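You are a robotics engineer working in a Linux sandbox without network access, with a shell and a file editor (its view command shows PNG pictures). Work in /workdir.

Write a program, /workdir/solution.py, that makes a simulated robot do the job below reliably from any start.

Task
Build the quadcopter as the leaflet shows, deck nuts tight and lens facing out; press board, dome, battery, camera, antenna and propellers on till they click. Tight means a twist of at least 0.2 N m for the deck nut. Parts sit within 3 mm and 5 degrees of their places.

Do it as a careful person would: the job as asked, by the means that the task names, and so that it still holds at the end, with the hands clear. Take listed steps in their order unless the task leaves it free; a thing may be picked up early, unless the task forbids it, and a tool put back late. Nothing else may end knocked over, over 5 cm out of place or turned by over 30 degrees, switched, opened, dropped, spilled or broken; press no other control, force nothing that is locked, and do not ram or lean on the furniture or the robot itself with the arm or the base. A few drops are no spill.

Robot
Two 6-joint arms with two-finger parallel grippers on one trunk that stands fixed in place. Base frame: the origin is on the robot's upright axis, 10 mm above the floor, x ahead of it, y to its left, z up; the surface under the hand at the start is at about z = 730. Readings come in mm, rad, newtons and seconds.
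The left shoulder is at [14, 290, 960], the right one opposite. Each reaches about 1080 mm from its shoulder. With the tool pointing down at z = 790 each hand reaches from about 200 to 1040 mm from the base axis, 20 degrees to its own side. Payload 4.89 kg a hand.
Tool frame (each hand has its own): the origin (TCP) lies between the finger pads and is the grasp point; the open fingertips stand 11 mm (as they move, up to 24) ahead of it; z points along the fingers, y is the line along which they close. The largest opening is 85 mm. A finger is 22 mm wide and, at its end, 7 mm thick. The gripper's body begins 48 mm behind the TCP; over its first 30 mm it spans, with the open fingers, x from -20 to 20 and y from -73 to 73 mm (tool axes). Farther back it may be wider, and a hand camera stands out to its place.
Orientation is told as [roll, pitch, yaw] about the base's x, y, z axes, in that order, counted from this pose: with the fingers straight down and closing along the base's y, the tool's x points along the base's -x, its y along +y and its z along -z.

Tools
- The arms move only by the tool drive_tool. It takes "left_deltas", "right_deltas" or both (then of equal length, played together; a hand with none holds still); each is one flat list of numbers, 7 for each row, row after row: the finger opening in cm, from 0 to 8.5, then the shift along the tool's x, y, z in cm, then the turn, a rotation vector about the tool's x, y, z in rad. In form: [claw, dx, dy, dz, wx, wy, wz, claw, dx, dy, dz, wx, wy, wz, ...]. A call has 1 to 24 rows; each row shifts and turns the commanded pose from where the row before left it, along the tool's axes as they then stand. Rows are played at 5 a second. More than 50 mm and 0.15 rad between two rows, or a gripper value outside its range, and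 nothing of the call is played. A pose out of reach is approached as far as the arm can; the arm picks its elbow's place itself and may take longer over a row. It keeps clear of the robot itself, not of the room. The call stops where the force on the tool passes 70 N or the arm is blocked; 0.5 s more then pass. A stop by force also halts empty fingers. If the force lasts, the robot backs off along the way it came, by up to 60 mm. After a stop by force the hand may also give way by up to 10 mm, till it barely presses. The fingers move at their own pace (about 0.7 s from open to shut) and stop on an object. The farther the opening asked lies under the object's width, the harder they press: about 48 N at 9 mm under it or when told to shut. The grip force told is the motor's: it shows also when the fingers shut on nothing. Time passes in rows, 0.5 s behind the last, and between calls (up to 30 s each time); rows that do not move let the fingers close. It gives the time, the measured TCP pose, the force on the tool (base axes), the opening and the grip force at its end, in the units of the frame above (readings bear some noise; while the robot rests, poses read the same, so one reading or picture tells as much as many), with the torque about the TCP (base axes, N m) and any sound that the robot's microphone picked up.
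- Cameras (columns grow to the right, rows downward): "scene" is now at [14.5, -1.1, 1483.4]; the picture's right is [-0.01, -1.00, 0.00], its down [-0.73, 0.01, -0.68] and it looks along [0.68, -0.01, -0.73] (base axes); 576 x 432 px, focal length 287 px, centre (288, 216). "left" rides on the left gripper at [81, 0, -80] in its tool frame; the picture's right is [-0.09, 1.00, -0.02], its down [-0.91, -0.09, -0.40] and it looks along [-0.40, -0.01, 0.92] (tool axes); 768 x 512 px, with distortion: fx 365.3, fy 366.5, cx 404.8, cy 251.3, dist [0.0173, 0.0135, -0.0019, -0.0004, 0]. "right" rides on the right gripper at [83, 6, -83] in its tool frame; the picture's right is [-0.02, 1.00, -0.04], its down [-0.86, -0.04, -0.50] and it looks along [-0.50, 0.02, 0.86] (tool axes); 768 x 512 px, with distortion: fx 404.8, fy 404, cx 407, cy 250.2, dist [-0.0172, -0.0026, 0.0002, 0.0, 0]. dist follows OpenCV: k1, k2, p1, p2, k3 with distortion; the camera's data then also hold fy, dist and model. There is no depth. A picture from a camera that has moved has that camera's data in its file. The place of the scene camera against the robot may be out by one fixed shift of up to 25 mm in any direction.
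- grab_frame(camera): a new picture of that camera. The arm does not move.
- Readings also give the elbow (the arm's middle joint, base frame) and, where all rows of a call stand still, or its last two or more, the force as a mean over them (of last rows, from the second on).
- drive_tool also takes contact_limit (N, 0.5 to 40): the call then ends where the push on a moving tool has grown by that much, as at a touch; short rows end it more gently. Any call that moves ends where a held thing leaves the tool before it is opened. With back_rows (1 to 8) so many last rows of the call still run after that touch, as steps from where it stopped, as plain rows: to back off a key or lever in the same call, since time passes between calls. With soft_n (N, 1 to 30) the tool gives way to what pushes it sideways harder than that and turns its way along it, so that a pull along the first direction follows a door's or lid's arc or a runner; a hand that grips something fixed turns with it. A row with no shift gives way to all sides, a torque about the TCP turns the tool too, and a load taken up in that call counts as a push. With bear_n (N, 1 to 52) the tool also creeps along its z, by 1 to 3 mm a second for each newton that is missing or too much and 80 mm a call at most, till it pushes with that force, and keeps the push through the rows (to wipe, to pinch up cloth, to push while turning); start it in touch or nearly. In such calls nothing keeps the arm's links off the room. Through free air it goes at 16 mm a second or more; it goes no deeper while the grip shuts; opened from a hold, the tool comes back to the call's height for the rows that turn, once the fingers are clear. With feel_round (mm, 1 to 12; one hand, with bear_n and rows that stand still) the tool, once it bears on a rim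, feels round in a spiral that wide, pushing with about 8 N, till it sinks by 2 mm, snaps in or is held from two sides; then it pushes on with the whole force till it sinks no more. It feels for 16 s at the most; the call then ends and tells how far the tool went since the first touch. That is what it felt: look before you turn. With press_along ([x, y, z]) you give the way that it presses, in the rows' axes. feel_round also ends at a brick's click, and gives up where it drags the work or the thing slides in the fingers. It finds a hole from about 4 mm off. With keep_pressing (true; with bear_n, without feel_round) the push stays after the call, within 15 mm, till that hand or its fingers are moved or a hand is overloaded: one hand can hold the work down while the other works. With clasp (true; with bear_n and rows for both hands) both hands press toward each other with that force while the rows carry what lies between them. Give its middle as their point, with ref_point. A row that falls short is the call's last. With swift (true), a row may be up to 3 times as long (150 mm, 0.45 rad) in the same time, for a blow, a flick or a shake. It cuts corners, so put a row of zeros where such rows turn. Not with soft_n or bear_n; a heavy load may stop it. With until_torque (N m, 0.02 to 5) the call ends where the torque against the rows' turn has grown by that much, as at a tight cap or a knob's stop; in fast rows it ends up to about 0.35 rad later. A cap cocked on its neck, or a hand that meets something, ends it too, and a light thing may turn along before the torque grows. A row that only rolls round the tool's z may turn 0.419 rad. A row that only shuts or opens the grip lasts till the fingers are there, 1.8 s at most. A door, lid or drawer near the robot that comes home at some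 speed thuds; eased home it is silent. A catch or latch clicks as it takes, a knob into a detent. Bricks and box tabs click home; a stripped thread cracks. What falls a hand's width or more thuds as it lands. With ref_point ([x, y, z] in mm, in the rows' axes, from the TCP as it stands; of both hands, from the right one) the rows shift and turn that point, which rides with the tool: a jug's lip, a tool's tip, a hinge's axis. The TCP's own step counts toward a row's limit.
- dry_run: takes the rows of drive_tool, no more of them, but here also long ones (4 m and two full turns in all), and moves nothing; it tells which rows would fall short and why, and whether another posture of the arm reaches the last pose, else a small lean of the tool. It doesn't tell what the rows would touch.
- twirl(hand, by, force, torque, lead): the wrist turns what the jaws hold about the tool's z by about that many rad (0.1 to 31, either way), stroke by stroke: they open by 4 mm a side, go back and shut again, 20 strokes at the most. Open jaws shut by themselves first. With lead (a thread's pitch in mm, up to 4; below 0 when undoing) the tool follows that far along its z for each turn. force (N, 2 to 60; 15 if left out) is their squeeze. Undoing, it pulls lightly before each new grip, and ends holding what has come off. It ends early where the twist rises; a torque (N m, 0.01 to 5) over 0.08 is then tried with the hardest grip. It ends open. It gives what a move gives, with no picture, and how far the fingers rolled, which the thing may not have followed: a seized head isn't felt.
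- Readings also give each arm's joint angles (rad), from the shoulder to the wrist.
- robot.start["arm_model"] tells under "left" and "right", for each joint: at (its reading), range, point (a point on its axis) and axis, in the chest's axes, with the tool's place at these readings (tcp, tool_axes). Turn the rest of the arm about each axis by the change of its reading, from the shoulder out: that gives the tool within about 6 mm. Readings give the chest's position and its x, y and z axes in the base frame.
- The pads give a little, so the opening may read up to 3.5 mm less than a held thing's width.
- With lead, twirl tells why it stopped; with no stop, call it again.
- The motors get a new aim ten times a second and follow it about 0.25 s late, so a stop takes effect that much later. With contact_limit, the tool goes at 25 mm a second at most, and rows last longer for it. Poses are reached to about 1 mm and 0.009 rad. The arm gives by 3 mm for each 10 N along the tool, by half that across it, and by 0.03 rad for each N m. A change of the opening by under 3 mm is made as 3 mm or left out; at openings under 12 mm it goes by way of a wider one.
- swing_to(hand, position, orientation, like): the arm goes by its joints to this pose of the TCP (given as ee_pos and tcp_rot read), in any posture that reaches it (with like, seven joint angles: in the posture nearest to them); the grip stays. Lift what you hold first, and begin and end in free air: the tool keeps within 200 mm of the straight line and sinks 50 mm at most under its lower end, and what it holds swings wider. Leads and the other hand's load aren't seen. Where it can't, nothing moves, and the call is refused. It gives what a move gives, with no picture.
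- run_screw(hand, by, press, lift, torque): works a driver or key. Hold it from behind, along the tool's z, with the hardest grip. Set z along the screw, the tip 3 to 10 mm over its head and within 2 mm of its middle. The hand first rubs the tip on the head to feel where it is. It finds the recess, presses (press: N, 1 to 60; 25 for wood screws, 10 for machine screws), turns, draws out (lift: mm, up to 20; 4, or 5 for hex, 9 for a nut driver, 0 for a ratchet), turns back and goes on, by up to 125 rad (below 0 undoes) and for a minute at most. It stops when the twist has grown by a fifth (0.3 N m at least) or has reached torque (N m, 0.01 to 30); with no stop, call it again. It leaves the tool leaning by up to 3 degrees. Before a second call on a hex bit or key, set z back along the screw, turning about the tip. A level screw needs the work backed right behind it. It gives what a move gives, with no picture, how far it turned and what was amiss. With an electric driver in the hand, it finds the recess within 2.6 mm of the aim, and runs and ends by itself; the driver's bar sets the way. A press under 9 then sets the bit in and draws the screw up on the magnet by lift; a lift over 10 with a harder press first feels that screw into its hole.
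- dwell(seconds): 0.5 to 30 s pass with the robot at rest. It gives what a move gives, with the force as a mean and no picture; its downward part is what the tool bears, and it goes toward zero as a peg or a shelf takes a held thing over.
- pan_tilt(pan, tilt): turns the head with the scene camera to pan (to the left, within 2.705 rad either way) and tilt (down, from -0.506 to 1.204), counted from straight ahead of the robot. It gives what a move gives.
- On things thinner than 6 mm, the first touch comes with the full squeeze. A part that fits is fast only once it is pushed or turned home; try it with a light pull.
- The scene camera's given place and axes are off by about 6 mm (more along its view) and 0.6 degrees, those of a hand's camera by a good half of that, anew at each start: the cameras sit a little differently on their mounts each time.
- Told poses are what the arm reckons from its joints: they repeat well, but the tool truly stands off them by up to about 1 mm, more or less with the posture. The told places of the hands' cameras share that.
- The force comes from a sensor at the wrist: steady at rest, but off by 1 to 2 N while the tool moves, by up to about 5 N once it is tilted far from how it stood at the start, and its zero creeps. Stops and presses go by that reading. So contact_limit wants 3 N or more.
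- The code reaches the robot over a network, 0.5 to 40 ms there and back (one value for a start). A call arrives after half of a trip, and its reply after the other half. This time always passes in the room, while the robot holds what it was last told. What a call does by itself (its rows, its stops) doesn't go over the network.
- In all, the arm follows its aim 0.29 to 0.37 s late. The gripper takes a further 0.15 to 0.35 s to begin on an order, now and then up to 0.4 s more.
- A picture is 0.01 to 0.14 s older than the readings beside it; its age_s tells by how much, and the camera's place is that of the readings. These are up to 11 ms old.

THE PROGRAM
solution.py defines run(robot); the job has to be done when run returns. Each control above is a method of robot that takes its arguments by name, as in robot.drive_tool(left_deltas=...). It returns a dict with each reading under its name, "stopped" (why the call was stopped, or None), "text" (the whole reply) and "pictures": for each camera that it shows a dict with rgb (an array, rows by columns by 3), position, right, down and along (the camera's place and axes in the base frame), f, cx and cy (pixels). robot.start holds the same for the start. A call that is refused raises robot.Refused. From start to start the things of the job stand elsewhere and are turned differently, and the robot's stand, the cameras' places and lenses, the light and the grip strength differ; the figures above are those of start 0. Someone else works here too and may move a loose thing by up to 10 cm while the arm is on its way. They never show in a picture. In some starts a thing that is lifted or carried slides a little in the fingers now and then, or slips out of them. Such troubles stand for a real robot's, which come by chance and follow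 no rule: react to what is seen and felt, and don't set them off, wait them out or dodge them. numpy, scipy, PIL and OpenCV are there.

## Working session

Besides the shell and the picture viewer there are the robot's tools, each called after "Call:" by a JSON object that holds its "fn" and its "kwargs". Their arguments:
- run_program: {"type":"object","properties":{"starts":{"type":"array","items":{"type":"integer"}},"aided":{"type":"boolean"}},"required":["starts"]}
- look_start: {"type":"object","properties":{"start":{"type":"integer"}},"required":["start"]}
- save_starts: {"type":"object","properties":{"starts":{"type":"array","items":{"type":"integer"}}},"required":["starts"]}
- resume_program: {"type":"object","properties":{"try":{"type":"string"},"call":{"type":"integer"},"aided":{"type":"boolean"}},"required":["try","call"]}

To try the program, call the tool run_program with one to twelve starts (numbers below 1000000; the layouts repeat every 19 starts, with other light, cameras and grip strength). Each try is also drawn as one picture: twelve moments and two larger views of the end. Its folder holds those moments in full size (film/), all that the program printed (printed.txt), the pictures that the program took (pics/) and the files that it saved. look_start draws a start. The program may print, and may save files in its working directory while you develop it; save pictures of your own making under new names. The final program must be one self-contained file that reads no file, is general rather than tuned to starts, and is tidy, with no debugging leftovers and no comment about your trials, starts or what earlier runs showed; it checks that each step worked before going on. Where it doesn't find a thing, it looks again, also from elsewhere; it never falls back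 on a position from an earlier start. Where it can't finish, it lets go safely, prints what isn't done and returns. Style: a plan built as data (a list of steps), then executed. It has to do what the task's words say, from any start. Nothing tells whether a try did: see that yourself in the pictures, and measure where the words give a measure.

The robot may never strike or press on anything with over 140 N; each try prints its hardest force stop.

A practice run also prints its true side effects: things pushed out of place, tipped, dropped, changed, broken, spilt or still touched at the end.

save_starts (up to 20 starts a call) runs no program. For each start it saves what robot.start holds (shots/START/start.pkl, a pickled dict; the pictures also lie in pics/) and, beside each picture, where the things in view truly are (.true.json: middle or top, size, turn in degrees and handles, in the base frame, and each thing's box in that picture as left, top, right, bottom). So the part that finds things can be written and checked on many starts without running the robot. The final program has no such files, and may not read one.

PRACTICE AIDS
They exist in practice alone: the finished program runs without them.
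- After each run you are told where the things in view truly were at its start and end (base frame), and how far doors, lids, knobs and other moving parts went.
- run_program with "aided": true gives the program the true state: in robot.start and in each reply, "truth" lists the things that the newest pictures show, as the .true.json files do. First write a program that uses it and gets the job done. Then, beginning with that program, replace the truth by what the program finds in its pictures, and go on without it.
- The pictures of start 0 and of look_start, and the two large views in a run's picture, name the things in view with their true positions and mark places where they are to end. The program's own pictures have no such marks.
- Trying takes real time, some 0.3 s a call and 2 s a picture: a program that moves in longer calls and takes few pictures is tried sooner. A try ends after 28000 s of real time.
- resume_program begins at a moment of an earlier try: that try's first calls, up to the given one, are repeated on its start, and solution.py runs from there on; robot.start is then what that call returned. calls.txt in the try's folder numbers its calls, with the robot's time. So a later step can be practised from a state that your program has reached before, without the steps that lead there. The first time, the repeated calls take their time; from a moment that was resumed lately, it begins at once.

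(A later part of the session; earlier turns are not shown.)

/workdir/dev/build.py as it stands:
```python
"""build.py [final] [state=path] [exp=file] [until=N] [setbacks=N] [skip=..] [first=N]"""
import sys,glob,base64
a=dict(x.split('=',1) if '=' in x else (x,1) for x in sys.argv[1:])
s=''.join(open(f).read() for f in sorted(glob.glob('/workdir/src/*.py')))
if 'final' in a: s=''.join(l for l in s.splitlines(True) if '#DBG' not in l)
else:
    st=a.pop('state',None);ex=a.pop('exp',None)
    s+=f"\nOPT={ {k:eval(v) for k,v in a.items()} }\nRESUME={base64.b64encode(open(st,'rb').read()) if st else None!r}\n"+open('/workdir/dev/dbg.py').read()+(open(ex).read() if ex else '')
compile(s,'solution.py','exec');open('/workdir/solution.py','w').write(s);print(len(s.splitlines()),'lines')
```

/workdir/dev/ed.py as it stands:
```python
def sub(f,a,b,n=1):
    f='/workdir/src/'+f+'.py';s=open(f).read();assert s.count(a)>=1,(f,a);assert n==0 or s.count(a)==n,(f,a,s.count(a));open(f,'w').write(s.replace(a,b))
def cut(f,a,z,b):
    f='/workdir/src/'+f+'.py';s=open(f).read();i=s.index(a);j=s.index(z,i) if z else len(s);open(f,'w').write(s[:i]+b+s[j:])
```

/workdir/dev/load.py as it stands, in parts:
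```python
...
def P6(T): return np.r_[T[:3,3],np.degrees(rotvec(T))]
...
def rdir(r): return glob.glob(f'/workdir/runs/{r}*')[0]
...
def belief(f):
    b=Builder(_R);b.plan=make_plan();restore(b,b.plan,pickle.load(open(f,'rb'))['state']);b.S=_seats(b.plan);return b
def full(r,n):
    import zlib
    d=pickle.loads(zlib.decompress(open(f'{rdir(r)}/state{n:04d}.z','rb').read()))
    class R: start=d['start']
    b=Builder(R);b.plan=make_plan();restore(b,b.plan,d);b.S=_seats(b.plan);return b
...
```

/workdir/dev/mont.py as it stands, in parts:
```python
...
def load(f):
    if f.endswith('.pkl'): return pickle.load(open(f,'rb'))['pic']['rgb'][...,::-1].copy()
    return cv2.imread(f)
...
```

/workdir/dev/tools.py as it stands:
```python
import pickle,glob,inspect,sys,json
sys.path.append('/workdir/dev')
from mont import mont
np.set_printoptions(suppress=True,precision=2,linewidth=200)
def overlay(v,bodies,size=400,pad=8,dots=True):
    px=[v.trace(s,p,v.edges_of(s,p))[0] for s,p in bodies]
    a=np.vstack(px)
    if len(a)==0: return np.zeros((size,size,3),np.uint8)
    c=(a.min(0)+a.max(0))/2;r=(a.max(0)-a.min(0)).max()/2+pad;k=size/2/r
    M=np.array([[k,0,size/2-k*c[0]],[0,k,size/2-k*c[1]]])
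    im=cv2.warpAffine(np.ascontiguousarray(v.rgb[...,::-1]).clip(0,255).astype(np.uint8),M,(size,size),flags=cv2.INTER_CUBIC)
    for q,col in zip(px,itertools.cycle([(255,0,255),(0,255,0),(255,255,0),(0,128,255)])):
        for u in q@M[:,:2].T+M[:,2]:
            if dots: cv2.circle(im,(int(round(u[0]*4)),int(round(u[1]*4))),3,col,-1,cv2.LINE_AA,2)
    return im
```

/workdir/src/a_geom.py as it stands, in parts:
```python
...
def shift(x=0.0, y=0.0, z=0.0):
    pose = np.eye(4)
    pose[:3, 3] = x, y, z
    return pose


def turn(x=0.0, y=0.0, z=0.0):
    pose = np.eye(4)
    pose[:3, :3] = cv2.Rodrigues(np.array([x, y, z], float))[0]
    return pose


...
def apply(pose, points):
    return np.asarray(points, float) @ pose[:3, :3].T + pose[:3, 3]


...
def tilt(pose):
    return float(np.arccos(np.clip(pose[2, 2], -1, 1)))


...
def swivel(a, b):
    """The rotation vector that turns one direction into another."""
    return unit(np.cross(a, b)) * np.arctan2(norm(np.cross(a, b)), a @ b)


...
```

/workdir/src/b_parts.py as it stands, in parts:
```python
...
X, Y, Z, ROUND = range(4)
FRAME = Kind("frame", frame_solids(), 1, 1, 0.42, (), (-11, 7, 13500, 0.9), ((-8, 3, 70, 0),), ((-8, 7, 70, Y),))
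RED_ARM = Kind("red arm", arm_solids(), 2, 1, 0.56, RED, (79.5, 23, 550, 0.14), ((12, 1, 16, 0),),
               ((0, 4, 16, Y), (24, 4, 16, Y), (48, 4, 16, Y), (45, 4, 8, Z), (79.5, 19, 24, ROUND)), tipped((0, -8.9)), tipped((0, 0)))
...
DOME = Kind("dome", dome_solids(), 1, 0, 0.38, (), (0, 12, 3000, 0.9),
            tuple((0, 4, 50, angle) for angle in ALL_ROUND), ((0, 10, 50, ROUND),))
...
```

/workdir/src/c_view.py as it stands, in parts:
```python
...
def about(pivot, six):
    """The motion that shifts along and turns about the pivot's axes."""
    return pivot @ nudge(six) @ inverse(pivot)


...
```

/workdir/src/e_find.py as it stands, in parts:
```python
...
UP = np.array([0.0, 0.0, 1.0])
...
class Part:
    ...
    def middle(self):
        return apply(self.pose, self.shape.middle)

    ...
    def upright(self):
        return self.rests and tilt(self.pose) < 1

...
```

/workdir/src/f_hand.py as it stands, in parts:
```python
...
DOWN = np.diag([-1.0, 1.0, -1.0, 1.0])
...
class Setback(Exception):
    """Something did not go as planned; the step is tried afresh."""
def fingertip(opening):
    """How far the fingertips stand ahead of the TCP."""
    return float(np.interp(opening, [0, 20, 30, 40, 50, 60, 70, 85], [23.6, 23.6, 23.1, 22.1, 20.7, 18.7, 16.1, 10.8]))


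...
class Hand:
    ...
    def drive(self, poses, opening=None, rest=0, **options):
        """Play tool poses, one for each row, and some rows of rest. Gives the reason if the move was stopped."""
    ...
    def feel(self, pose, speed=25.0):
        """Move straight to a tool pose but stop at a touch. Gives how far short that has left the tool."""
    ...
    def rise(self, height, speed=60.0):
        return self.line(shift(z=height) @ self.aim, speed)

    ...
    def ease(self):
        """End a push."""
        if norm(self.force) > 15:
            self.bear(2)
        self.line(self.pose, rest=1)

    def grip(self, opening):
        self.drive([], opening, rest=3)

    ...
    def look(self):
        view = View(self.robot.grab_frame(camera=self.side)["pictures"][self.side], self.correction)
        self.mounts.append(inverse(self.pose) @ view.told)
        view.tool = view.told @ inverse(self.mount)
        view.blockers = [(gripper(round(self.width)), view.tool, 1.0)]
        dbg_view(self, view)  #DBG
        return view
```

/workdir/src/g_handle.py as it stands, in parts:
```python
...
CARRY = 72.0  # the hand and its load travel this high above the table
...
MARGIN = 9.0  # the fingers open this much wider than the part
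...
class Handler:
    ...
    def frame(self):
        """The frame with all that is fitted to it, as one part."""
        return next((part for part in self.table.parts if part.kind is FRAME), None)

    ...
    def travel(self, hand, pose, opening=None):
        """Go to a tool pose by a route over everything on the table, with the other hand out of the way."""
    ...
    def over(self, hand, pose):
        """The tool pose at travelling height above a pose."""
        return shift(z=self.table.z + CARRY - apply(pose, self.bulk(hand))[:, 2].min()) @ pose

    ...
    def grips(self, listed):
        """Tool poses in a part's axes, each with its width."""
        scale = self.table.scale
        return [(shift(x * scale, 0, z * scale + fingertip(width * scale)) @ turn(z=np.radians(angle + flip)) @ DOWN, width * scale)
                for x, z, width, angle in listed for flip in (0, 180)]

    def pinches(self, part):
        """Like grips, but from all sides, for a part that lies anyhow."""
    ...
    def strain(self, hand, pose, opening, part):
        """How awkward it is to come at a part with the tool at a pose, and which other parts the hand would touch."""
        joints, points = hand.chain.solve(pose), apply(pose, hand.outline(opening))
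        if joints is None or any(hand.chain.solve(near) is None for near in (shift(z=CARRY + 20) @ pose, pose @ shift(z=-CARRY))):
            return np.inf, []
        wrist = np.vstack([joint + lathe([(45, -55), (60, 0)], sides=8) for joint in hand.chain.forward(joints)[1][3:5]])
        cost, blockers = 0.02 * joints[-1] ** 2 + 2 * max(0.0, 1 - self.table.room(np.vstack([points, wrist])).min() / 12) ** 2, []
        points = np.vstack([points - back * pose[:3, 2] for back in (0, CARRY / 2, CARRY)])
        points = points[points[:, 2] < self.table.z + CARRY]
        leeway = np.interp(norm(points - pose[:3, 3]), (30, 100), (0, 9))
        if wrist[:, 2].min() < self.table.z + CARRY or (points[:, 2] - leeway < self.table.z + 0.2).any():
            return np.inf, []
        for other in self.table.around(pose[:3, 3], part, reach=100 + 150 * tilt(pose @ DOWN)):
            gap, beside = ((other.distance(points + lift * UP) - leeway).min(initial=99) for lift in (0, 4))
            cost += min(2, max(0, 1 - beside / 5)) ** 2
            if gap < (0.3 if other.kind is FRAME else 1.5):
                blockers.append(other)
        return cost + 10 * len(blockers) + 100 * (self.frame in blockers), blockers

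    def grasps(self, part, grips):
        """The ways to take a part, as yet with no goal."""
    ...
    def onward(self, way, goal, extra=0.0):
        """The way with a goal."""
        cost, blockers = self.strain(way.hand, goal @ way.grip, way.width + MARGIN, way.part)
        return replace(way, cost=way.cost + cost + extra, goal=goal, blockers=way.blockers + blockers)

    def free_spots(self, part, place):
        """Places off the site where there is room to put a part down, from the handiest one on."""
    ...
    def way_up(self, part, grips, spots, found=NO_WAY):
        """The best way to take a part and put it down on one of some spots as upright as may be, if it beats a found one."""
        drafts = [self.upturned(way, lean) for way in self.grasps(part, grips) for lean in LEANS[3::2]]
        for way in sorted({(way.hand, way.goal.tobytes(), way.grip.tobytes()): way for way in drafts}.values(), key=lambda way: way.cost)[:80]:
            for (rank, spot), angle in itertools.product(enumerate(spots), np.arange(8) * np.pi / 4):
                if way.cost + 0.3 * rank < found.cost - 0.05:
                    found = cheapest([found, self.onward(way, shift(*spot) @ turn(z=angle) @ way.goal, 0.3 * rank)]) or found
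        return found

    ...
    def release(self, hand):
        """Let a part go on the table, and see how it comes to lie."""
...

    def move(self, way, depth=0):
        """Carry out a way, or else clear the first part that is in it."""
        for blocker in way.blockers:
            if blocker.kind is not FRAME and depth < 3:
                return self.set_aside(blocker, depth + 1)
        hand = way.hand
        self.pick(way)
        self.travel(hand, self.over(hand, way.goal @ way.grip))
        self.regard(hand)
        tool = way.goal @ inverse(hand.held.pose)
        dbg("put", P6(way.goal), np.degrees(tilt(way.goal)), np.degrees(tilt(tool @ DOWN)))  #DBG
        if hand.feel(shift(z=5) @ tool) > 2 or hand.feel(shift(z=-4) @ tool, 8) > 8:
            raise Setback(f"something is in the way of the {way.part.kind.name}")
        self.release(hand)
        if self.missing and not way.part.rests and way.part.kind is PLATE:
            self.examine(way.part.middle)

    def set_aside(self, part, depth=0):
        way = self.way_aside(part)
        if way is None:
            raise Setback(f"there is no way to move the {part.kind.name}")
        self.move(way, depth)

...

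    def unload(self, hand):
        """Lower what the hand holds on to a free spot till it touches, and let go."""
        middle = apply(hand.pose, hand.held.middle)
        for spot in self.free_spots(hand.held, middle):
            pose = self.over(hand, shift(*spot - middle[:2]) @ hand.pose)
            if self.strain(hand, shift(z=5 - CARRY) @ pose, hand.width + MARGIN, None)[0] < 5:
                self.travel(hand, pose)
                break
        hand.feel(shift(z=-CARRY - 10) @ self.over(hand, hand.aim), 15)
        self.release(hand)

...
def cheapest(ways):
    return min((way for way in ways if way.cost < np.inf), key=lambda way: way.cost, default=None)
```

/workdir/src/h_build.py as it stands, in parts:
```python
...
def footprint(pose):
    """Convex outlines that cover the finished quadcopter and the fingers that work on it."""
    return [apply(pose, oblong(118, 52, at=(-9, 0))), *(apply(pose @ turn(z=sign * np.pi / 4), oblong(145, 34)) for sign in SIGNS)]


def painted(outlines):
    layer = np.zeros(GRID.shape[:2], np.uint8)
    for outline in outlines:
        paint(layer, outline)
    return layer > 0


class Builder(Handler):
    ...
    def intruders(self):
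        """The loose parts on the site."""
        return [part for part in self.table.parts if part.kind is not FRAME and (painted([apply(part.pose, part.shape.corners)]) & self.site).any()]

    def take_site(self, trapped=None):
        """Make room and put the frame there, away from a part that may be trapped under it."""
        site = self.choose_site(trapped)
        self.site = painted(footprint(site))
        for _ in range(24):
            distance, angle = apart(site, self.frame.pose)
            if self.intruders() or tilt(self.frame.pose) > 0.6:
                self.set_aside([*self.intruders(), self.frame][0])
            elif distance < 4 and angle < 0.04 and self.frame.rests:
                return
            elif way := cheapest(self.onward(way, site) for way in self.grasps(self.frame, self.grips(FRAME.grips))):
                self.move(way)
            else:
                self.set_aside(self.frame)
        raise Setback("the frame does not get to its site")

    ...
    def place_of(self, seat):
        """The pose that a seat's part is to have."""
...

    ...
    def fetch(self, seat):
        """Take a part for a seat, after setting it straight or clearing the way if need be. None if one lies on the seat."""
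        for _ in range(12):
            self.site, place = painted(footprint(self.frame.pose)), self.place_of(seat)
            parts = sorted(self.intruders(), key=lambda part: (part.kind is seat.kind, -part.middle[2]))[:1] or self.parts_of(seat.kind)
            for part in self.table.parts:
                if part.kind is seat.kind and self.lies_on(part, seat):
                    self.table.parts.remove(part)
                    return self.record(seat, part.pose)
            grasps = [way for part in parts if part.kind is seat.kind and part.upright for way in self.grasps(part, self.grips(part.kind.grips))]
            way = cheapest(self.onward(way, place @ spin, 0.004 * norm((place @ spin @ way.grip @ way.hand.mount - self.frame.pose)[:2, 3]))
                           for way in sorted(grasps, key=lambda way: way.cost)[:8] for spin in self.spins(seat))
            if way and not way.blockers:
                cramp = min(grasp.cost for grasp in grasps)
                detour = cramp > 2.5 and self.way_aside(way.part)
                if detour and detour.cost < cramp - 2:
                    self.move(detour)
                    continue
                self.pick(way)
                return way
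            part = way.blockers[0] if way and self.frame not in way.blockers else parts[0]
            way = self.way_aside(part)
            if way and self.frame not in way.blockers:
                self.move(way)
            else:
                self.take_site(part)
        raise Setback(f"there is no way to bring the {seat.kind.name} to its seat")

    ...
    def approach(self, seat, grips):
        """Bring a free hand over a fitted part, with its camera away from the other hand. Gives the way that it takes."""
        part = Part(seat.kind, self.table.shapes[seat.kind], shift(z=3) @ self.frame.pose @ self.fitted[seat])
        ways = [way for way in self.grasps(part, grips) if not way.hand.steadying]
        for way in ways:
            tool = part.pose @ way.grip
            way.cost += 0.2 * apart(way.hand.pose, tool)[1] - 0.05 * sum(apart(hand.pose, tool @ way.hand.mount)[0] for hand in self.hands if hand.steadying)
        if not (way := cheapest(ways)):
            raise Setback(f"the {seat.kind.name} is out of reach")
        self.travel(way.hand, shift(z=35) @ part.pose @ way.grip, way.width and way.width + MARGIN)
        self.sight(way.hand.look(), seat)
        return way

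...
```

```bash
cd /workdir && dev/ev 030_start46 200 520 "=====" ; dev/lg 030_start46 252 270 200
```

```text
[207] ===== 3 lay a red arm on the frame cpu 105
[207] pick red arm left 0.49 [660 269 744 -6.17 -7.42 -79] grip [11 0 24 0 0 0 ]
[216] DROP red arm 10 14
[217] ===== 3 recover cpu 106
[231] HUNT red arm [675 11 762 ] [(6.8, 1.03, 94
[231] ===== 3 lay a red arm on the frame cpu 113
[231] pick red arm left 2.95 [646 36 769 -82 49 -32] grip [ 72 -20 21 64 -76 60]
[241] put [ 738 193 769 -28 -125 119] 94 0.34
[255] HUNT red arm [703 197 753] [(6.53, 0.97, 91
[255] pick red arm left 0.909 [ 537 168 744 -13 -1.39 -167] grip [11 0 24 0 0 0 ]
[267] SLID 0.02 [-0.38 -0.1 0 0 0 0 ]
[267] SETBACK the red arm has shifted in the fingers
[267] ===== 3 recover cpu 132
[286] REFIND 0.17 [-173 83 0 0 0 157]
[286] HUNT frame [531 78 764] [(6.72, 1.02, 0
[286] HUNT red arm [459 50 761] [(6.08, 0.91, 90
[324] ===== 3 lay a red arm on the frame cpu 155
[324] pick board left 0.01 [582 163 742 0 0 -56] grip [ 0 0 24 0 0 0 ]
[335] put [626 140 742 0 0 0 ] 0.0 0.25
[340] pick red arm left 0.79 [421 52 753 90 -1.44 18] grip [ 79 16 31 -35 -28 -97]
[350] put [686 70 744 3.49 -8.44 44] 8.9 38
[355] pick red arm left 0.52 [687 69 744 3.52 -8.43 45] grip [11 0 24 0 0 0 ]
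[375] ===== 4 lay a yellow arm on the frame cpu 163
[375] pick yellow arm left 0.912 [576 295 752 98 21 23] grip [ 77 15 35 -40 -37 -87 ]
[383] DROP yellow arm 0 17
[384] ===== 4 recover cpu 167
[398] HUNT yellow arm [600 350 753] [(5.99, 0.92, 99
[398] ===== 4 lay a yellow arm on the frame cpu 174
[398] pick yellow arm left 0.904 [594 312 752 -84 -59 46 ] grip [ 77 -16 29 45 48 -77]
[409] put [655 308 744 0 -8.9 0 ] 8.9 61
[414] pick yellow arm left 0.02 [655 307 744 -0.03 -8.9 -0.35] grip [11 0 24 0 0 0 ]
[424] put [655 308 744 0 -8.9 0 ] 8.9 8.85
[429] pick yellow arm left 0.02 [656 306 744 0.02 -8.9 0.23] grip [11 0 24 0 0 0 ]
[439] put [655 308 744 0 -8.9 0 ] 8.9 8.85
[444] pick yellow arm left 0.02 [655 308 744 0.02 -8.9 0.27] grip [11 0 24 0 0 0 ]
[454] put [653 308 744 0 -8.9 0 ] 8.9 8.87
[459] pick yellow arm left 0.02 [654 308 744 -0.02 -8.9 -0.27] grip [11 0 24 0 0 0 ]
[469] put [653 308 744 0 -8.9 0 ] 8.9 9.07
[474] pick yellow arm left 0.02 [655 308 744 0.02 -8.9 0.24] grip [11 0 24 0 0 0 ]
[484] put [653 308 744 0 -8.9 0 ] 8.9 9.15
[489] pick yellow arm left 0.02 [653 308 744 0.02 -8.9 0.24] grip [11 0 24 0 0 0 ]
[499] put [651 310 744 0 -8.9 0 ] 8.9 9.18
[504] pick yellow arm left 0.02 [652 310 744 -0.01 -8.9 -0.06] grip [11 0 24 0 0 0 ]
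[514] put [651 310 744 0 -8.9 0 ] 8.9 9.18
[520] pick yellow arm left 0.02 [652 310 744 -0.01 -8.9 -0.16] grip [11 0 24 0 0 0 ]
[252] . l 438.8 [676.6 180.3 888.1] F [-0.2 -0.8 0.9] Tz 0.01 w 85.1 0.0
[254] . l 441.1 [698.9 217.9 888.6] F [-0.7 -0.7 0.3] Tz 0.03 w 85.1 0.1
[255] follow yellow arm 0.68 [ 0.01 -0.31 -0.3 0.28 -0.05 0.19] False
[255] follow yellow propeller 1.14 [-0.57 -0.09 -0. 0. 0. -0.19] True
[255] follow deck nut 0.934 [ 0.34 -0.69 -0. 0. 0. 3.55] True
[255] lettering 18.99 232.82
[255] follow board 0.74 [ 0.52 0.06 0. -0. -0. 0.6 ] True
[255] HUNT red arm [703.74 197.1 753.94] [(6.53, 0.97, 91), (6.53, 0.97, 91), (6.53, 0.97, 91), (6.53, 0.97, 91), (6.53, 0.97, 91), (6.52, 0.97, 91), (6.41, 0.95, 91), (5.45, 0.82, 89)]
[255] pick red arm left 0.909 [ 537.42 168.07 744.82 -13.02 -1.39 -167.36] grip [11.49 0. 24.56 0. 0. 0. ]
[256] . l 451.3 [614.7 191.7 862.6] F [ 0.6 -0.7 -0.1] Tz 0.01 w 24.8 0.1
[257] . l 455.1 [540.7 168.9 838.4] F [ 0.1 -1.1 1.1] Tz 0.02 w 24.8 0.0
[258] follow red arm 1.21 [-0.04 -0.16 0.01 0. -0. 0. ] True
[259] . l 457.4 [536.3 167.6 805.6] F [ 0. -0.5 0.3] Tz 0.02 w 24.8 0.0
[260] follow red arm 1.2 [ 0.08 0.04 -0.01 0. 0. 0. ] True
[261] . l 460.0 [530.2 165.9 770.3] F [ 0.4 -1. 1.5] Tz 0.02 w 24.8 0.1
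[262] . l 462.0 [530.2 166. 770.4] F [ 0.1 -0.5 3. ] Tz 0.02 w 15.5 83.6
[263] follow red arm 1.09 [ 0.33 1.07 -0.05 -0.05 0. -0.29] True
[263] in hand [ 0.71 0.2 0.49 -0.12 -0.55 -0.34]
[264] . l 463.2 [531.1 166.6 790.1] F [-0.7 -0.2 0.7] Tz 0.03 w 15.2 83.7
[265] . l 466.5 [591.8 91.2 854.4] F [0. 0.2 1. ] Tz 0.02 w 15.2 83.6
[266] . l 469.7 [658.7 9.9 852.3] F [ 0.6 -0.7 1.1] Tz 0.04 w 15.2 84.2
[267] regard 0.02 [-0.38 -0.1 -0. 0. 0. -0. ]
[267] slid? 0.17 [-5.87 -0.19 -3.4 -0. 15.01 -0.04]
[267] SLID 0.02 [-0.38 -0.1 -0. 0. 0. -0. ]
[267] SETBACK the red arm has shifted in the fingers
[267] ===== 3 recover cpu 132.39
[268] . r 470.9 [ 330.1 -559.8 1020.1] F [-0.3 0.3 0.2] Tz 0.02 w 85.1 0.0
[269] . r 471.7 [ 330.1 -559.8 1020.1] F [-0.5 0.2 0.4] Tz 0.02 w 85.1 0.1
[270] . l 472.7 [658.8 10.1 852.4] F [ 0.4 -0.9 0.8] Tz 0.03 w 15.2 83.7
```

```bash
cd /workdir && cat dev/see.py dev/load.py dev/w2.py; ls runs/030_start46*/ | head -80 | tr '\n' ' '
```

```text
"""see.py run n [n...] [z=zoom] [raw] [c=x,y]"""
exec(open('/workdir/dev/load.py').read())
A=sys.argv[2:];k=float(([a[2:] for a in A if a.startswith('z=')]+[1])[0]);c=eval(([a[2:] for a in A if a.startswith('c=')]+['407,290'])[0]);ims=[]
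for n in [int(a) for a in A if a.isdigit()]:
    v,b=at(sys.argv[1],n);im=cv2.resize(bgr(v),None,fx=k,fy=k,interpolation=cv2.INTER_CUBIC) if 'raw' in A else shown(v,b,k)
    if k>1: x,y=int(c[0]*k),int(c[1]*k);im=im[max(0,y-256):y+256,max(0,x-256):x+256]
    ims.append(im)
save('m1',mont(ims,min(len(ims),3 if k>1 else 2)))
import os
os.environ['OMP_NUM_THREADS']='1';os.environ['OPENBLAS_NUM_THREADS']='1'
import glob,time
for _f in sorted(glob.glob('/workdir/src/*.py')): exec(compile(open(_f).read(),_f,'exec'))
exec(open('/workdir/dev/tools.py').read())
def dbg(*a): print(*[round(float(x),3) if isinstance(x,(float,np.floating)) else x for x in a])
def P6(T): return np.r_[T[:3,3],np.degrees(rotvec(T))]
def loadv(f):
    d=pickle.load(open(f,'rb'));v=View.__new__(View)
    v.rgb=cv2.imdecode(d['png'],1).astype(np.float32)
    for k in ('told','pose','focal','centre','lens','tool','side','width'): setattr(v,k,d[k])
    v.fields={};v.blockers=[(gripper(round(v.width)),v.tool,1.0)];v.n=int(f[-8:-4]);return v
def loadrun(d):
    log,seen=pickle.load(open(d+'/log.pkl','rb'));V={}
    for k,n in log: V.setdefault(k,[]).append(loadv(f'{d}/v{n:04d}.pkl'))
    T={}
    for t in seen: T[(t['name'],*t['centre'])]=t
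    return V,list(T.values())
def save(n,im): cv2.imwrite(f'/workdir/v/{n}.png',im)
def bgr(v): return np.ascontiguousarray(v.rgb[...,::-1]).astype(np.uint8)
_src=open('/workdir/dev/dbg.py').read()
exec(_src[_src.index('def _seats'):_src.index('def _full')]+_src[_src.index('def restore'):_src.index('def dbg_mark')])
CANDS=[]
def rdir(r): return glob.glob(f'/workdir/runs/{r}*')[0]
class _R: start=pickle.load(open('/workdir/shots/0/start.pkl','rb'))
def at(r,n):
    """view n of run r and the builder's belief at the next picture"""
    d=rdir(r);v=loadv(f'{d}/v{n:04d}.pkl');return v,belief(f'{d}/v{n:04d}.pkl')
def belief(f):
    b=Builder(_R);b.plan=make_plan();restore(b,b.plan,pickle.load(open(f,'rb'))['state']);b.S=_seats(b.plan);return b
def full(r,n):
    import zlib
    d=pickle.loads(zlib.decompress(open(f'{rdir(r)}/state{n:04d}.z','rb').read()))
    class R: start=d['start']
    b=Builder(R);b.plan=make_plan();restore(b,b.plan,d);b.S=_seats(b.plan);return b
def shown(v,b,k=1):
    im=cv2.resize(bgr(v),None,fx=k,fy=k,interpolation=cv2.INTER_CUBIC)
    B=[(p.shape,p.pose,(0,255,0)) for p in b.table.parts]+[(h.held.shape,v.tool@h.held.pose,(255,0,255)) for h in b.hands if h.held]
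    for s,p,c in B:
        for u in v.trace(s,p,v.edges_of(s,p,[(a,q,0) for a,q,_ in B if q is not p]))[0]: cv2.circle(im,tuple(int(x) for x in ((u+.5)*k-.5)*4),2,c,-1,cv2.LINE_AA,2)
    return im
"""w2.py run state kind"""
exec(open('/workdir/dev/load.py').read())
b=full(sys.argv[1],int(sys.argv[2]));tb=b.table
for p in [p for p in tb.parts if p.kind.name==sys.argv[3]]:
    t0=time.time();w=b.way_aside(p)
    if w is None: print('NONE');continue
    print(p.kind.name,p.middle.round(),round(time.time()-t0,1),'s cost',round(w.cost,1),w.hand.side,'w',round(w.width),'tilt, pick lean, put lean, goal tilt',np.degrees([tilt(p.pose),tilt(p.pose@w.grip@DOWN),tilt(w.goal@w.grip@DOWN),tilt(w.goal)]).round(),'drop',(apply(w.goal,p.shape.corners)[:,2].min()-tb.z).round(1),'tip',apply(w.grip,(0,0,fingertip(w.width))),[q.kind.name for q in w.blockers])
calls.txt film film.png log.txt map0047.png map0127.png map0187.png map0324.png map0620.png map0998.png map1128.png map1302.png map1831.png pics printed.txt solution.py state0000.z state0047.z state0056.z state0070.z state0127.z state0137.z state0187.z state0207.z state0217.z state0231.z state0267.z state0324.z state0375.z state0384.z state0398.z state0580.z state0620.z state0749.z state0763.z state0941.z state0998.z state1019.z state1022.z state1036.z state1047.z state1061.z state1073.z state1128.z state1164.z state1174.z state1188.z state1240.z state1250.z state1302.z state1436.z state1448.z state1462.z state1588.z state1600.z state1611.z state1625.z state1649.z state1660.z state1674.z state1774.z state1831.z state1856.z state1867.z state1882.z state1939.z state1951.z state1966.z state2015.z state2026.z state2040.z state2086.z state2098.z state2112.z state2138.z state2149.z state2165.z state2238.z state2248.z state2262.z 
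```

```bash
cd /workdir && python dev/see.py 030_start46 258 260 263 267
```

```text
(no output)
```

View /workdir/v/m1.png

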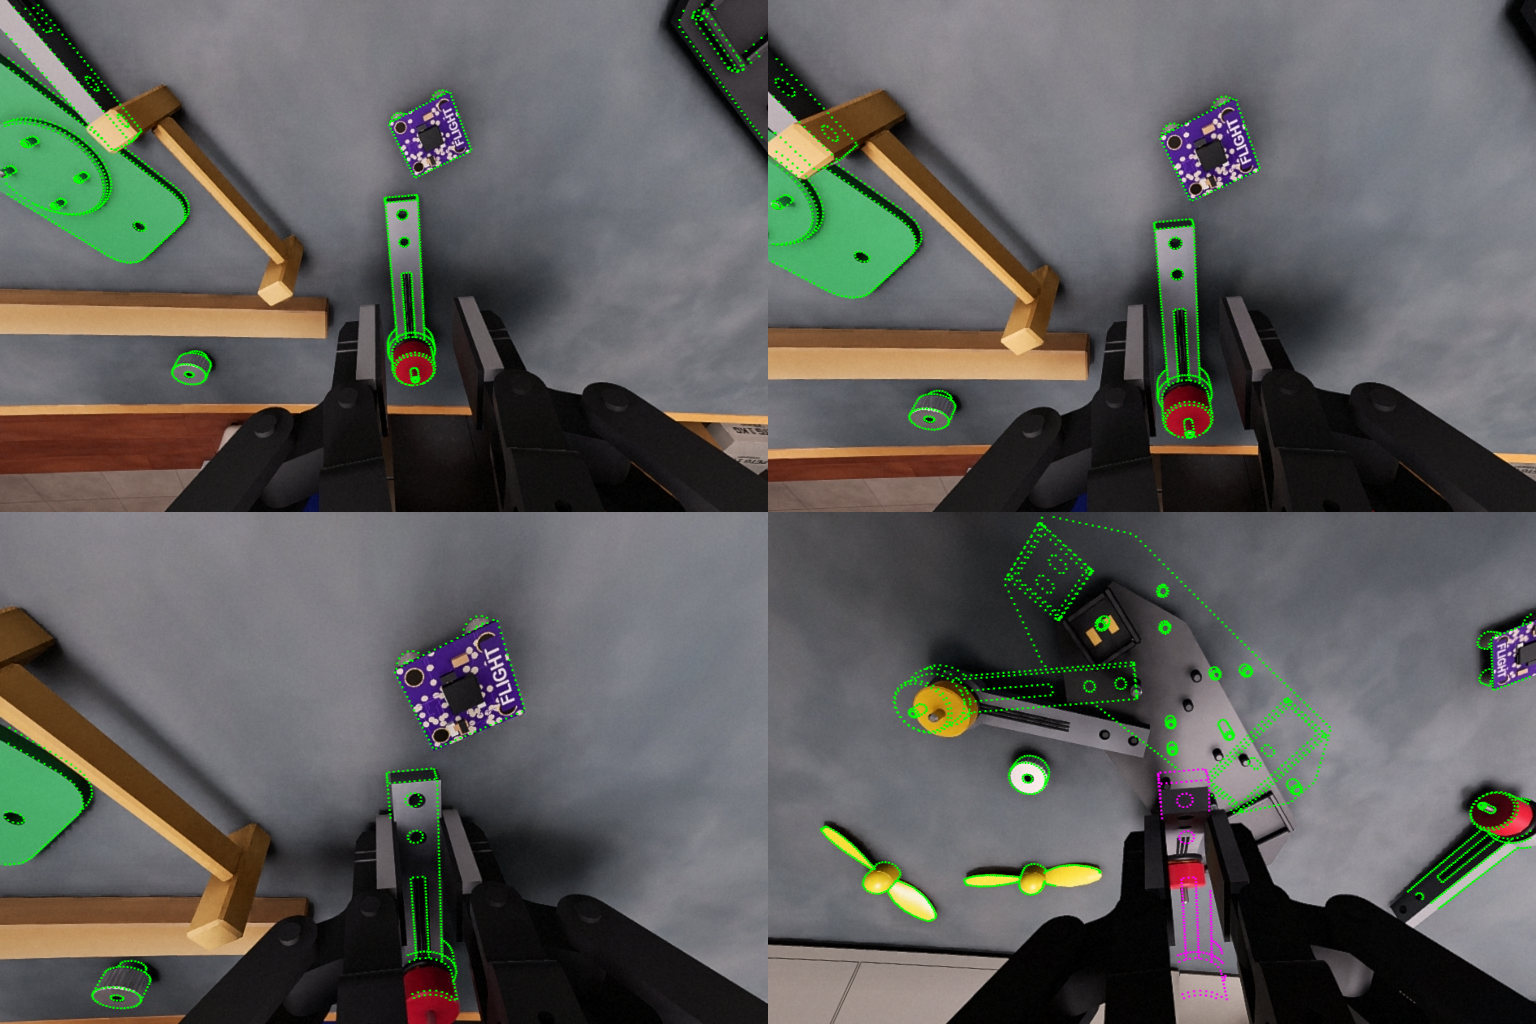

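```bash
cd /workdir && cat > dev/w3.py <<'E'
exec(open('/workdir/dev/load.py').read())
b=full('030_start46',398);tb=b.table
bb=belief(rdir('030_start46')+'/v0431.pkl') if os.path.exists(rdir('030_start46')+'/v0431.pkl') else belief(rdir('030_start46')+'/v0432.pkl')
tb.parts=[b.frame]+[p for p in bb.table.parts if p.kind is not FRAME]
seat=b.plan[4].seat;place=b.place_of(seat);print(P6(b.frame.pose),P6(place))
b.site=painted(footprint(b.frame.pose))
print([ (p.kind.name,p.middle.round()) for p in b.intruders()])
for p in tb.parts:
  if p.kind is seat.kind:
    print(p.middle.round(),p.upright)
    for w in b.grasps(p,b.grips(p.kind.grips)):
        o=b.onward(w,place);print(' ',w.hand.side,round(w.cost,2),round(o.cost,2),[q.kind.name for q in o.blockers])
E
python dev/w3.py; dev/ev 030_start46 560 1000 "=====" | cut -c1-90 | grep -v "put \[6[45]\|pick yellow arm left 0.0"
```

```text
[509.23  62.35 742.53   0.     0.   -65.32] [481.83  72.49 755.95   0.    -0.   159.68]
[]
[693. 307. 759.] True
  left 0.0 inf []
[580] SETBACK there is no way to bring the yellow arm to its seat
[580] ===== 4 recover cpu 186
[620] ===== 4 lay a yellow arm on the frame cpu 192
[749] SETBACK the yellow arm has slipped out of the fingers
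[749] ===== 4 recover cpu 200
[763] HUNT yellow arm [678 304 759 ] [(8.25, 1.2, 9
[763] ===== 4 lay a yellow arm on the frame cpu 207
[773] put [637 312 744 0 -8.9 0 ] 8.9 8.84
[788] put [637 312 744 0 -8.9 0 ] 8.9 9.04
[803] put [637 312 744 0 -8.9 0 ] 8.9 9.01
[818] put [637 312 744 0 -8.9 0 ] 8.9 9.01
[833] put [637 312 744 0 -8.9 0 ] 8.9 9.03
[849] put [637 312 744 0 -8.9 0 ] 8.9 9.0
[864] put [637 312 744 0 -8.9 0 ] 8.9 9.05
[879] put [637 312 744 0 -8.9 0 ] 8.9 9.06
[895] put [637 312 744 0 -8.9 0 ] 8.9 9.12
[911] put [637 312 744 0 -8.9 0 ] 8.9 9.13
[926] put [637 312 744 0 -8.9 0 ] 8.9 9.13
[941] SLID -0.05 [-0.23 -0.1 0 0 0 0 ]
[941] SETBACK the yellow arm has shifted in the fingers
[941] ===== 4 recover cpu 217
[960] HUNT yellow arm [659 314 759] [(8.16, 1.18, 9
[998] ===== 4 lay a yellow arm on the frame cpu 231
[998] pick yellow arm right 0.84 [622 313 744 0.17 -8.9 2.19] grip [11 0 24 0 0 0 ]
```

```bash
cd /workdir && cp -r src bak_src_5 && cat dev/ed.py && grep -n "def about" -A6 src/c_view.py && grep -n "def pivot_of" -A4 src/c_view.py && dev/ev 030_start42 1100 1500 "=====" 
```

```text
def sub(f,a,b,n=1):
    f='/workdir/src/'+f+'.py';s=open(f).read();assert s.count(a)>=1,(f,a);assert n==0 or s.count(a)==n,(f,a,s.count(a));open(f,'w').write(s.replace(a,b))
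def cut(f,a,z,b):
    f='/workdir/src/'+f+'.py';s=open(f).read();i=s.index(a);j=s.index(z,i) if z else len(s);open(f,'w').write(s[:i]+b+s[j:])
145:def about(pivot, six):
146-    """The motion that shifts along and turns about the pivot's axes."""
147-    return pivot @ nudge(six) @ inverse(pivot)
148-
149-
150-def pivot_of(shape, pose, axes=None):
151-    pivot = np.eye(4) if axes is None else axes.copy()
150:def pivot_of(shape, pose, axes=None):
151-    pivot = np.eye(4) if axes is None else axes.copy()
152-    pivot[:3, 3] = apply(pose, shape.middle)
153-    return pivot
154-
[1108] put [558 86 738 0 0 90 ] 0.0 34
[1113] pick frame right 0.09 [651 -13 738 0 0 123] grip [-7.49 0 20 0 0 0 ]
[1123] put [ 630 -110 738 0 0 78] 0.0 0.26
[1128] pick board right 0.36 [555 86 738 0 0 90] grip [ 0 0 24 0 0 0 ]
[1154] ===== 11 press the dome on cpu 545
[1154] pick dome right 0.33 [879 -63 738 0 0 30] grip [ 0 0 24 0 0 -30 ]
[1165] DROP dome 1 8
[1166] ===== 11 recover cpu 547
[1180] HUNT dome [792 -23 754 ] [(7.05, 1.24, 168
[1180] ===== 11 press the dome on cpu 558
[1180] pick dome left 7.3 [ 791 -26 770 -108 130 9.73] grip [ -16 -2.19 0.32 6.9 -105 5.23]
[1193] put [683 46 759 -8.81 67 0 ] 67 38
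[1207] HUNT dome [735 49 753] [(7.99, 1.37, 167
[1207] pick dome left 7.25 [ 739 48 769 -139 -97 13] grip [ -1.3 -7.78 -3.35 106 89 -50]
[1218] SLID 0.966 [ 1.59 -0.14 2.53 0.01 -4.56 -0.26]
[1218] put [681 95 759 -66 11 0 ] 67 67
[1232] HUNT dome [690 154 753] [(7.87, 1.36, 167
[1232] pick dome left 6.92 [ 694 155 769 126 -113 -13] grip [ -0.37 7.97 -3.29 -99 94 47]
[1243] SLID 0.85 [ 0.32 -0.03 3.34 0.01 -5.3 -0.32]
[1243] put [648 71 759 -4.58 99 150] 66 68
[1258] REFIND 1.29 [-12 1.41 0 0 0 -1.99]
[1258] HUNT dome [656 140 753] [(8.57, 1.48, 167
[1258] pick dome right 6.72 [655 144 769 107 131 -12] grip [-12 6.6 5.51 -23 -92 -21]
[1265] SETBACK the fingers met something on their way to the dome
[1265] ===== 11 recover cpu 940
[1280] HUNT dome [656 140 753] [(8.93, 1.57, 168
[1280] ===== 11 press the dome on cpu 950
[1280] pick dome left 7.29 [ 655 144 769 91 -148 17 ] grip [ 4.4 -9.91 -6.57 73 113 -33]
[1291] SLID 1.34 [-2.27 0.04 2.29 -0.01 -0.51 0.29]
[1291] put [623 80 759 -27 -70 77] 69 64
[1306] HUNT dome [572 56 753] [(8.88, 1.54, 167
[1306] pick dome right 6.61 [569 57 769 171 12 16] grip [ 11 8.36 5.89 -109 -36 -103]
[1318] put [637 43 757 67 17 122] 55 38
[1333] HUNT dome [682 -84 766] [(1.3, 0.24, 60
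[1367] HUNT dome [982 35 764] [(4.71, 0.86, 70
[1367] pick dome right 9.87 [967 35 757 66 44 93] grip [ 6.87 17 8.22 -63 92 46]
[1373] SETBACK the dome is not where it was
[1373] ===== 11 recover cpu 1168
[1386] HUNT dome [981 31 765] [(5.07, 0.93, 70
[1386] ===== 11 press the dome on cpu 1173
[1386] pick dome right 7.3 [967 31 759 -61 50 -90] grip [ 4.42 -18 8.23 93 -73 67]
[1393] SETBACK the dome is not well between the fingers
[1393] ===== 11 recover cpu 1200
[1405] HUNT dome [981 16 765] [(5.61, 1.01, 71
[1405] ===== 11 press the dome on cpu 1206
[1405] pick dome right 7.23 [967 16 759 71 41 98] grip [ 8.96 16 7.86 -106 -63 -75]
[1412] SETBACK the dome is not well between the fingers
[1412] ===== 11 recover cpu 1227
[1424] HUNT dome [ 967 -109 764] [(4.88, 0.89, 72
[1424] ===== 11 press the dome on cpu 1234
[1424] pick dome right 8.79 [ 953 -111 758 -88 20 -118] grip [ 8.95 -17 8.44 104 -63 76]
[1426] SETBACK the dome is not where it was
[1426] ===== 11 recover cpu 1262
[1438] HUNT dome [ 976 -167 765] [(5.6, 1.02, 72
[1438] ===== 11 press the dome on cpu 1269
[1438] pick dome right 9.44 [ 961 -168 760 71 47 105] grip [ 16 10 8.49 -126 -35 -93]
[1442] SETBACK the dome is not where it was
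[1442] ===== 11 recover cpu 1289
[1454] HUNT dome [ 975 -181 765] [(4.65, 0.84, 72
[1454] ===== 11 press the dome on cpu 1294
[1454] pick dome right 9.91 [ 960 -183 760 -77 34 -100] grip [ 1.28 -14 12 72 -66 73]
[1456] SETBACK the dome is not where it was
[1456] ===== 11 recover cpu 1315
[1468] HUNT dome [ 969 -121 765] [(4.54, 0.83, 72
[1468] ===== 11 press the dome on cpu 1323
[1468] pick dome right 8.86 [ 954 -122 760 105 11 144] grip [ 13 -5.89 9.67 132 -27 96]
[1470] SETBACK the dome is not where it was
[1470] ===== 11 recover cpu 1353
[1482] HUNT dome [ 971 -133 764] [(4.63, 0.84, 72
[1482] ===== 11 press the dome on cpu 1358
[1482] pick dome right 9.22 [ 955 -135 759 59 56 89 ] grip [ 12 14 8.27 -113 -54 -82 ]
[1484] SETBACK the dome is not where it was
```

```bash
cd /workdir && cat > /tmp/e.py <<'E'
exec(open('/workdir/dev/ed.py').read())
sub('g_handle','''    def move(self, way, depth=0):
''','''    def swing_up(self, hand):
        """Loosen the grip on a part that stands askew on the table, and lead it round its foot till it will fall upright."""
        pose, pads = hand.pose @ hand.held.pose, apply(hand.pose, (fingertip(hand.width) - 5) * UP)
        foot, spin = min(apply(pose, hand.held.shape.corners), key=lambda corner: corner[2]), swivel(pose[:3, 2], UP)
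        arc = [apply(about(shift(*foot), [0, 0, 0, *share * spin]), pads) - pads for share in np.linspace(0, 0.7, 14)]
        hand.grip(hand.width - 1)
        hand.drive([shift(*step - 3 * UP) @ hand.aim for step in arc], rest=1)
        hand.ease()

    def move(self, way, depth=0):
''')
sub('g_handle','''            raise Setback(f"something is in the way of the {way.part.kind.name}")
        self.release(hand)
''','''            raise Setback(f"something is in the way of the {way.part.kind.name}")
        if way.part.kind is DOME and tilt(way.goal) > 0.6:
            hand.look()  #DBG
            self.swing_up(hand)
            hand.look()  #DBG
        self.release(hand)
''')
cut('g_handle','    def unload(self, hand):','        hand.feel(shift(z=-CARRY - 10)','''    def unload(self, hand):
        """Carry what the hand holds, however it hangs, to a free spot; lower it till it touches, and let go."""
        middle, size = apply(hand.pose, hand.held.middle), hand.held.shape.radius
        hand.rise(size)
        for spot in self.free_spots(hand.held, middle):
            pose = self.over(hand, shift(*spot - middle[:2]) @ hand.pose)
            if self.strain(hand, shift(z=5 - CARRY) @ pose, hand.width + MARGIN, None)[0] < 5:
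                self.travel(hand, shift(z=size) @ pose)
                break
''')
sub('g_handle','''            cost += min(2, max(0, 1 - beside / 5)) ** 2
''','''            cost += min(2, max(0, 1 - beside / 5)) ** 2 - 0.5 * min(0, gap)
''')
sub('b_parts',"((-8, 3, 70, 0),), ((-8, 7, 70, Y),))","((-8, 3, 70, 0),),\n             ((-8, 7, 70, Y), (-76, 7, 70, Y)))")
sub('h_build','''            elif way := cheapest(self.onward(way, site) for way in self.grasps(self.frame, self.grips(FRAME.grips))):
                self.move(way)
            else:
                self.set_aside(self.frame)
''','''            elif way := self.way_to(site):
                self.move(way)
            else:
                self.set_aside(self.frame)
''')
sub('h_build','''    def take_site(self, trapped=None):
''','''    def way_to(self, site):
        """The best way to carry the frame to a site, by its waist unless a part lies in the way there."""
        ways = [self.onward(way, site) for way in self.grasps(self.frame, self.grips(FRAME.grips))]
        if all(way.cost > 10 for way in ways):
            ways += [self.onward(way, site, 3 + 3 * tilt(way.grip @ DOWN)) for way in self.grasps(self.frame, list(self.pinches(self.frame)))]
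        return cheapest(ways)

    def take_site(self, trapped=None):
''')
sub('h_build','''        for _ in range(12):
            self.site, place''','''        for moves in range(12):
            self.site, place''')
sub('h_build','''            if way and self.frame not in way.blockers:
                self.move(way)''','''            if way and self.frame not in way.blockers and moves % 4 < 3:
                self.move(way)''')
sub('h_build','''        if not (way := cheapest(ways)):
            raise Setback(f"the {seat.kind.name} is out of reach")''','''        if not (way := cheapest(ways)):
            self.take_site()
            raise Setback(f"the {seat.kind.name} was out of reach")''')
sub('g_handle','''                if way.cost + 0.3 * rank < found.cost - 0.05:
                    found = cheapest([found, self.onward(way, shift(*spot) @ turn(z=angle) @ way.goal, 0.3 * rank)]) or found
''','''                goal = shift(*spot) @ turn(z=angle) @ way.goal
                extra = 0.3 * rank + 0.5 * (np.abs(goal - part.pose)[:3, :3].max() < 0.5)
                if way.cost + extra < found.cost - 0.05:
                    found = cheapest([found, self.onward(way, goal, extra)]) or found
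''')
sub('g_handle','''"""The best way to take a part and put it down on one of some spots as upright as may be, if it beats a found one."""''','''"""The best way to put a part on one of some spots, newly turned and as upright as may be, if it beats a found one."""''')
E
python /tmp/e.py && python dev/build.py state=$(ls runs/030_start42*/state1180.z) calls=1330 && ls -d runs/030_start42*
```

```text
2326 lines
runs/030_start42
```

Call:
{"fn": "resume_program", "kwargs": {"try": "030_start42", "call": 1180}}

```text
start 42: the program ran to its end; ended at 2678 s after 169 calls; force stops 0; side effects: qc dome does not stay where it was left; picture: runs/031_start42/film.png
truly, at the start (base frame, mm): quadcopter frame middle [668.0, 18.0, 754.0], turned -103.0 degrees; red motor arm middle [653.0, 406.0, 755.0], turned -38.0 degrees; yellow motor arm middle [641.0, 264.0, 761.0], turned -5.0 degrees; red motor arm middle [632.0, 205.0, 761.0], turned -9.0 degrees; yellow motor arm middle [554.0, 266.0, 755.0], turned 90.0 degrees; deck plate middle [824.0, 315.0, 746.0], turned -67.0 degrees; deck nut middle [722.0, 128.0, 745.0], turned 170.0 degrees; deck nut middle [858.0, 76.0, 745.0], turned -161.0 degrees; flight board middle [757.0, 100.0, 744.0], turned 92.0 degrees; clear dome middle [879.0, -63.0, 755.0], turned -167.0 degrees; flight battery middle [807.0, -388.0, 749.0], turned -98.0 degrees; flight camera middle [748.0, -140.0, 749.0], turned 147.0 degrees; stub antenna middle [560.0, 152.0, 745.0], turned 118.0 degrees; red propeller middle [796.0, -152.0, 747.0], turned 115.0 degrees; yellow propeller middle [580.0, -381.0, 747.0], turned 3.0 degrees; red propeller middle [743.0, -186.0, 747.0], turned -36.0 degrees
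truly, at the end (base frame, mm): quadcopter frame middle [627.0, -119.0, 754.0], turned 169.0 degrees; red motor arm middle [574.0, -145.0, 761.0], turned -148.0 degrees; yellow motor arm middle [665.0, -164.0, 761.0], turned -57.0 degrees; red motor arm middle [684.0, -73.0, 760.0], turned 34.0 degrees; yellow motor arm middle [594.0, -55.0, 760.0], turned 122.0 degrees; deck plate middle [629.0, -109.0, 766.0], turned -11.0 degrees; deck nut middle [622.0, -145.0, 771.0], turned -83.0 degrees; deck nut middle [636.0, -73.0, 770.0], turned -29.0 degrees; flight board middle [629.0, -109.0, 773.0], turned 169.0 degrees; flight battery middle [807.0, -388.0, 749.0], turned -98.0 degrees; flight camera middle [748.0, -140.0, 749.0], turned 147.0 degrees; stub antenna middle [560.0, 152.0, 745.0], turned 118.0 degrees; red propeller middle [796.0, -152.0, 747.0], turned 115.0 degrees; yellow propeller middle [580.0, -381.0, 747.0], turned 3.0 degrees; red propeller middle [660.0, -316.0, 747.0], turned -90.0 degrees; yellow propeller middle [808.0, -286.0, 747.0], turned -144.0 degrees
Setback: the dome is not well between the fingers
```

```bash
cd /workdir && dev/ev 031_start42 1100 1500 "====="; dev/lg 031_start42 1191 1204 130; ls runs/031_start42/v11* runs/031_start42/v120*
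```

```text
[1180] ===== 11 press the dome on cpu 2.6
[1180] pick dome left 7.3 [ 791 -26 770 -108 130 9.73] grip [ -16 -2.19 0.32 6.9 -105 5.23]
[1193] put [683 46 759 -8.81 67 0 ] 67 39
[1212] HUNT dome [732 55 753] [(7.85, 1.35, 167
[1212] pick dome left 6.99 [ 734 58 769 26 -169 15] grip [ 12 -11 0.53 115 -47 88]
[1224] put [651 70 759 31 -76 116] 66 38
[1243] HUNT dome [653 7.38 753] [(8.4, 1.45, 168
[1243] pick dome left 6.99 [652 4.13 769 -43 166 15] grip [ -12 11 0.37 -38 -100 -29]
[1254] put [597 75 759 22 65 39] 67 38
[1273] HUNT dome [643 75 753] [(7.69, 1.32, 167
[1273] site 5.6 5.6 [ 628 -109 738 0 0 78] frame [ 628 -109 738 0 0 78]
[1273] pick dome right 7.04 [ 646 75 769 -54 -158 6.9 ] grip [ 7.47 -1.33 -3.53 11 130 -5.29]
[1287] SLID 1.17 [-0.87 0.18 0.48 0.03 -0.19 -0.73]
[1287] put [687 139 757 -31 -48 -41] 56 74
[1308] HUNT dome [602 170 766] [(3.42, 0.57, 72
[1342] HUNT dome [982 25 763] [(4.45, 0.81, 70
[1342] pick dome left 8.91 [967 25 758 -49 57 -73] grip [ -2.42 -19 8.26 75 -86 55]
[1349] SETBACK the dome is not well between the fingers
[1349] ===== 11 recover cpu 563
[1191] . l 2290.1 [796.8 -11.8 792.8] F [ 5.1 -0.5 1. ] Tz -0.63 w 42.2 80.1
[1192] . l 2294.6 [676.4 44.5 847.4] F [-2.6 0.8 -1.5] Tz -0.1 w 42.2 79.7
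[1193] regard 0.914 [-0.05 0.04 -0. -0. 0. 0. ]
[1193] put [683.4 46.08 759.64 -8.81 67.14 0. ] 67.71 39.61
[1194] . l 2298.4 [674. 45.3 779.7] F [-3.1 0.9 -1.3] Tz -0.16 w 42.2 79.5
[1195] . l 2300.3 [674. 45.3 774.9] F [-2.6 1.2 -0.7] Tz -0.17 w 42.2 79.5 the force on the tool changed by as much as was asked; 
[1197] . l 2302.5 [674. 45.3 774.9] F [-3.1 1.4 -1.2] Tz -0.18 w 41.5 0.0
[1198] . l 2306.3 [660.5 43. 763.9] F [1.4 1.8 7.8] Tz -0.06 w 42.2 0.6
[1199] . l 2307.4 [660.3 43.1 764.1] F [-3. 2. -0.8] Tz -0.17 w 41.5 0.0
[1201] . l 2309.2 [660.2 42.9 763.2] F [-2.9 1.3 -1.5] Tz -0.19 w 51.7 0.5
[1202] . l 2310.7 [635.2 37.8 794.3] F [-2.8 1. -1.7] Tz -0.16 w 51.7 0.2
[1202] EXAMINE [683.16 45.45 754.84]
[1203] . l 2314.6 [681.7 21.2 888.8] F [ 0.6 -0.7 0.3] Tz 0.03 w 85.3 0.0
runs/031_start42/v1184.pkl
runs/031_start42/v1186.pkl
runs/031_start42/v1190.pkl
runs/031_start42/v1193.pkl
runs/031_start42/v1196.pkl
runs/031_start42/v1200.pkl
runs/031_start42/v1204.pkl
runs/031_start42/v1206.pkl
runs/031_start42/v1208.pkl
```

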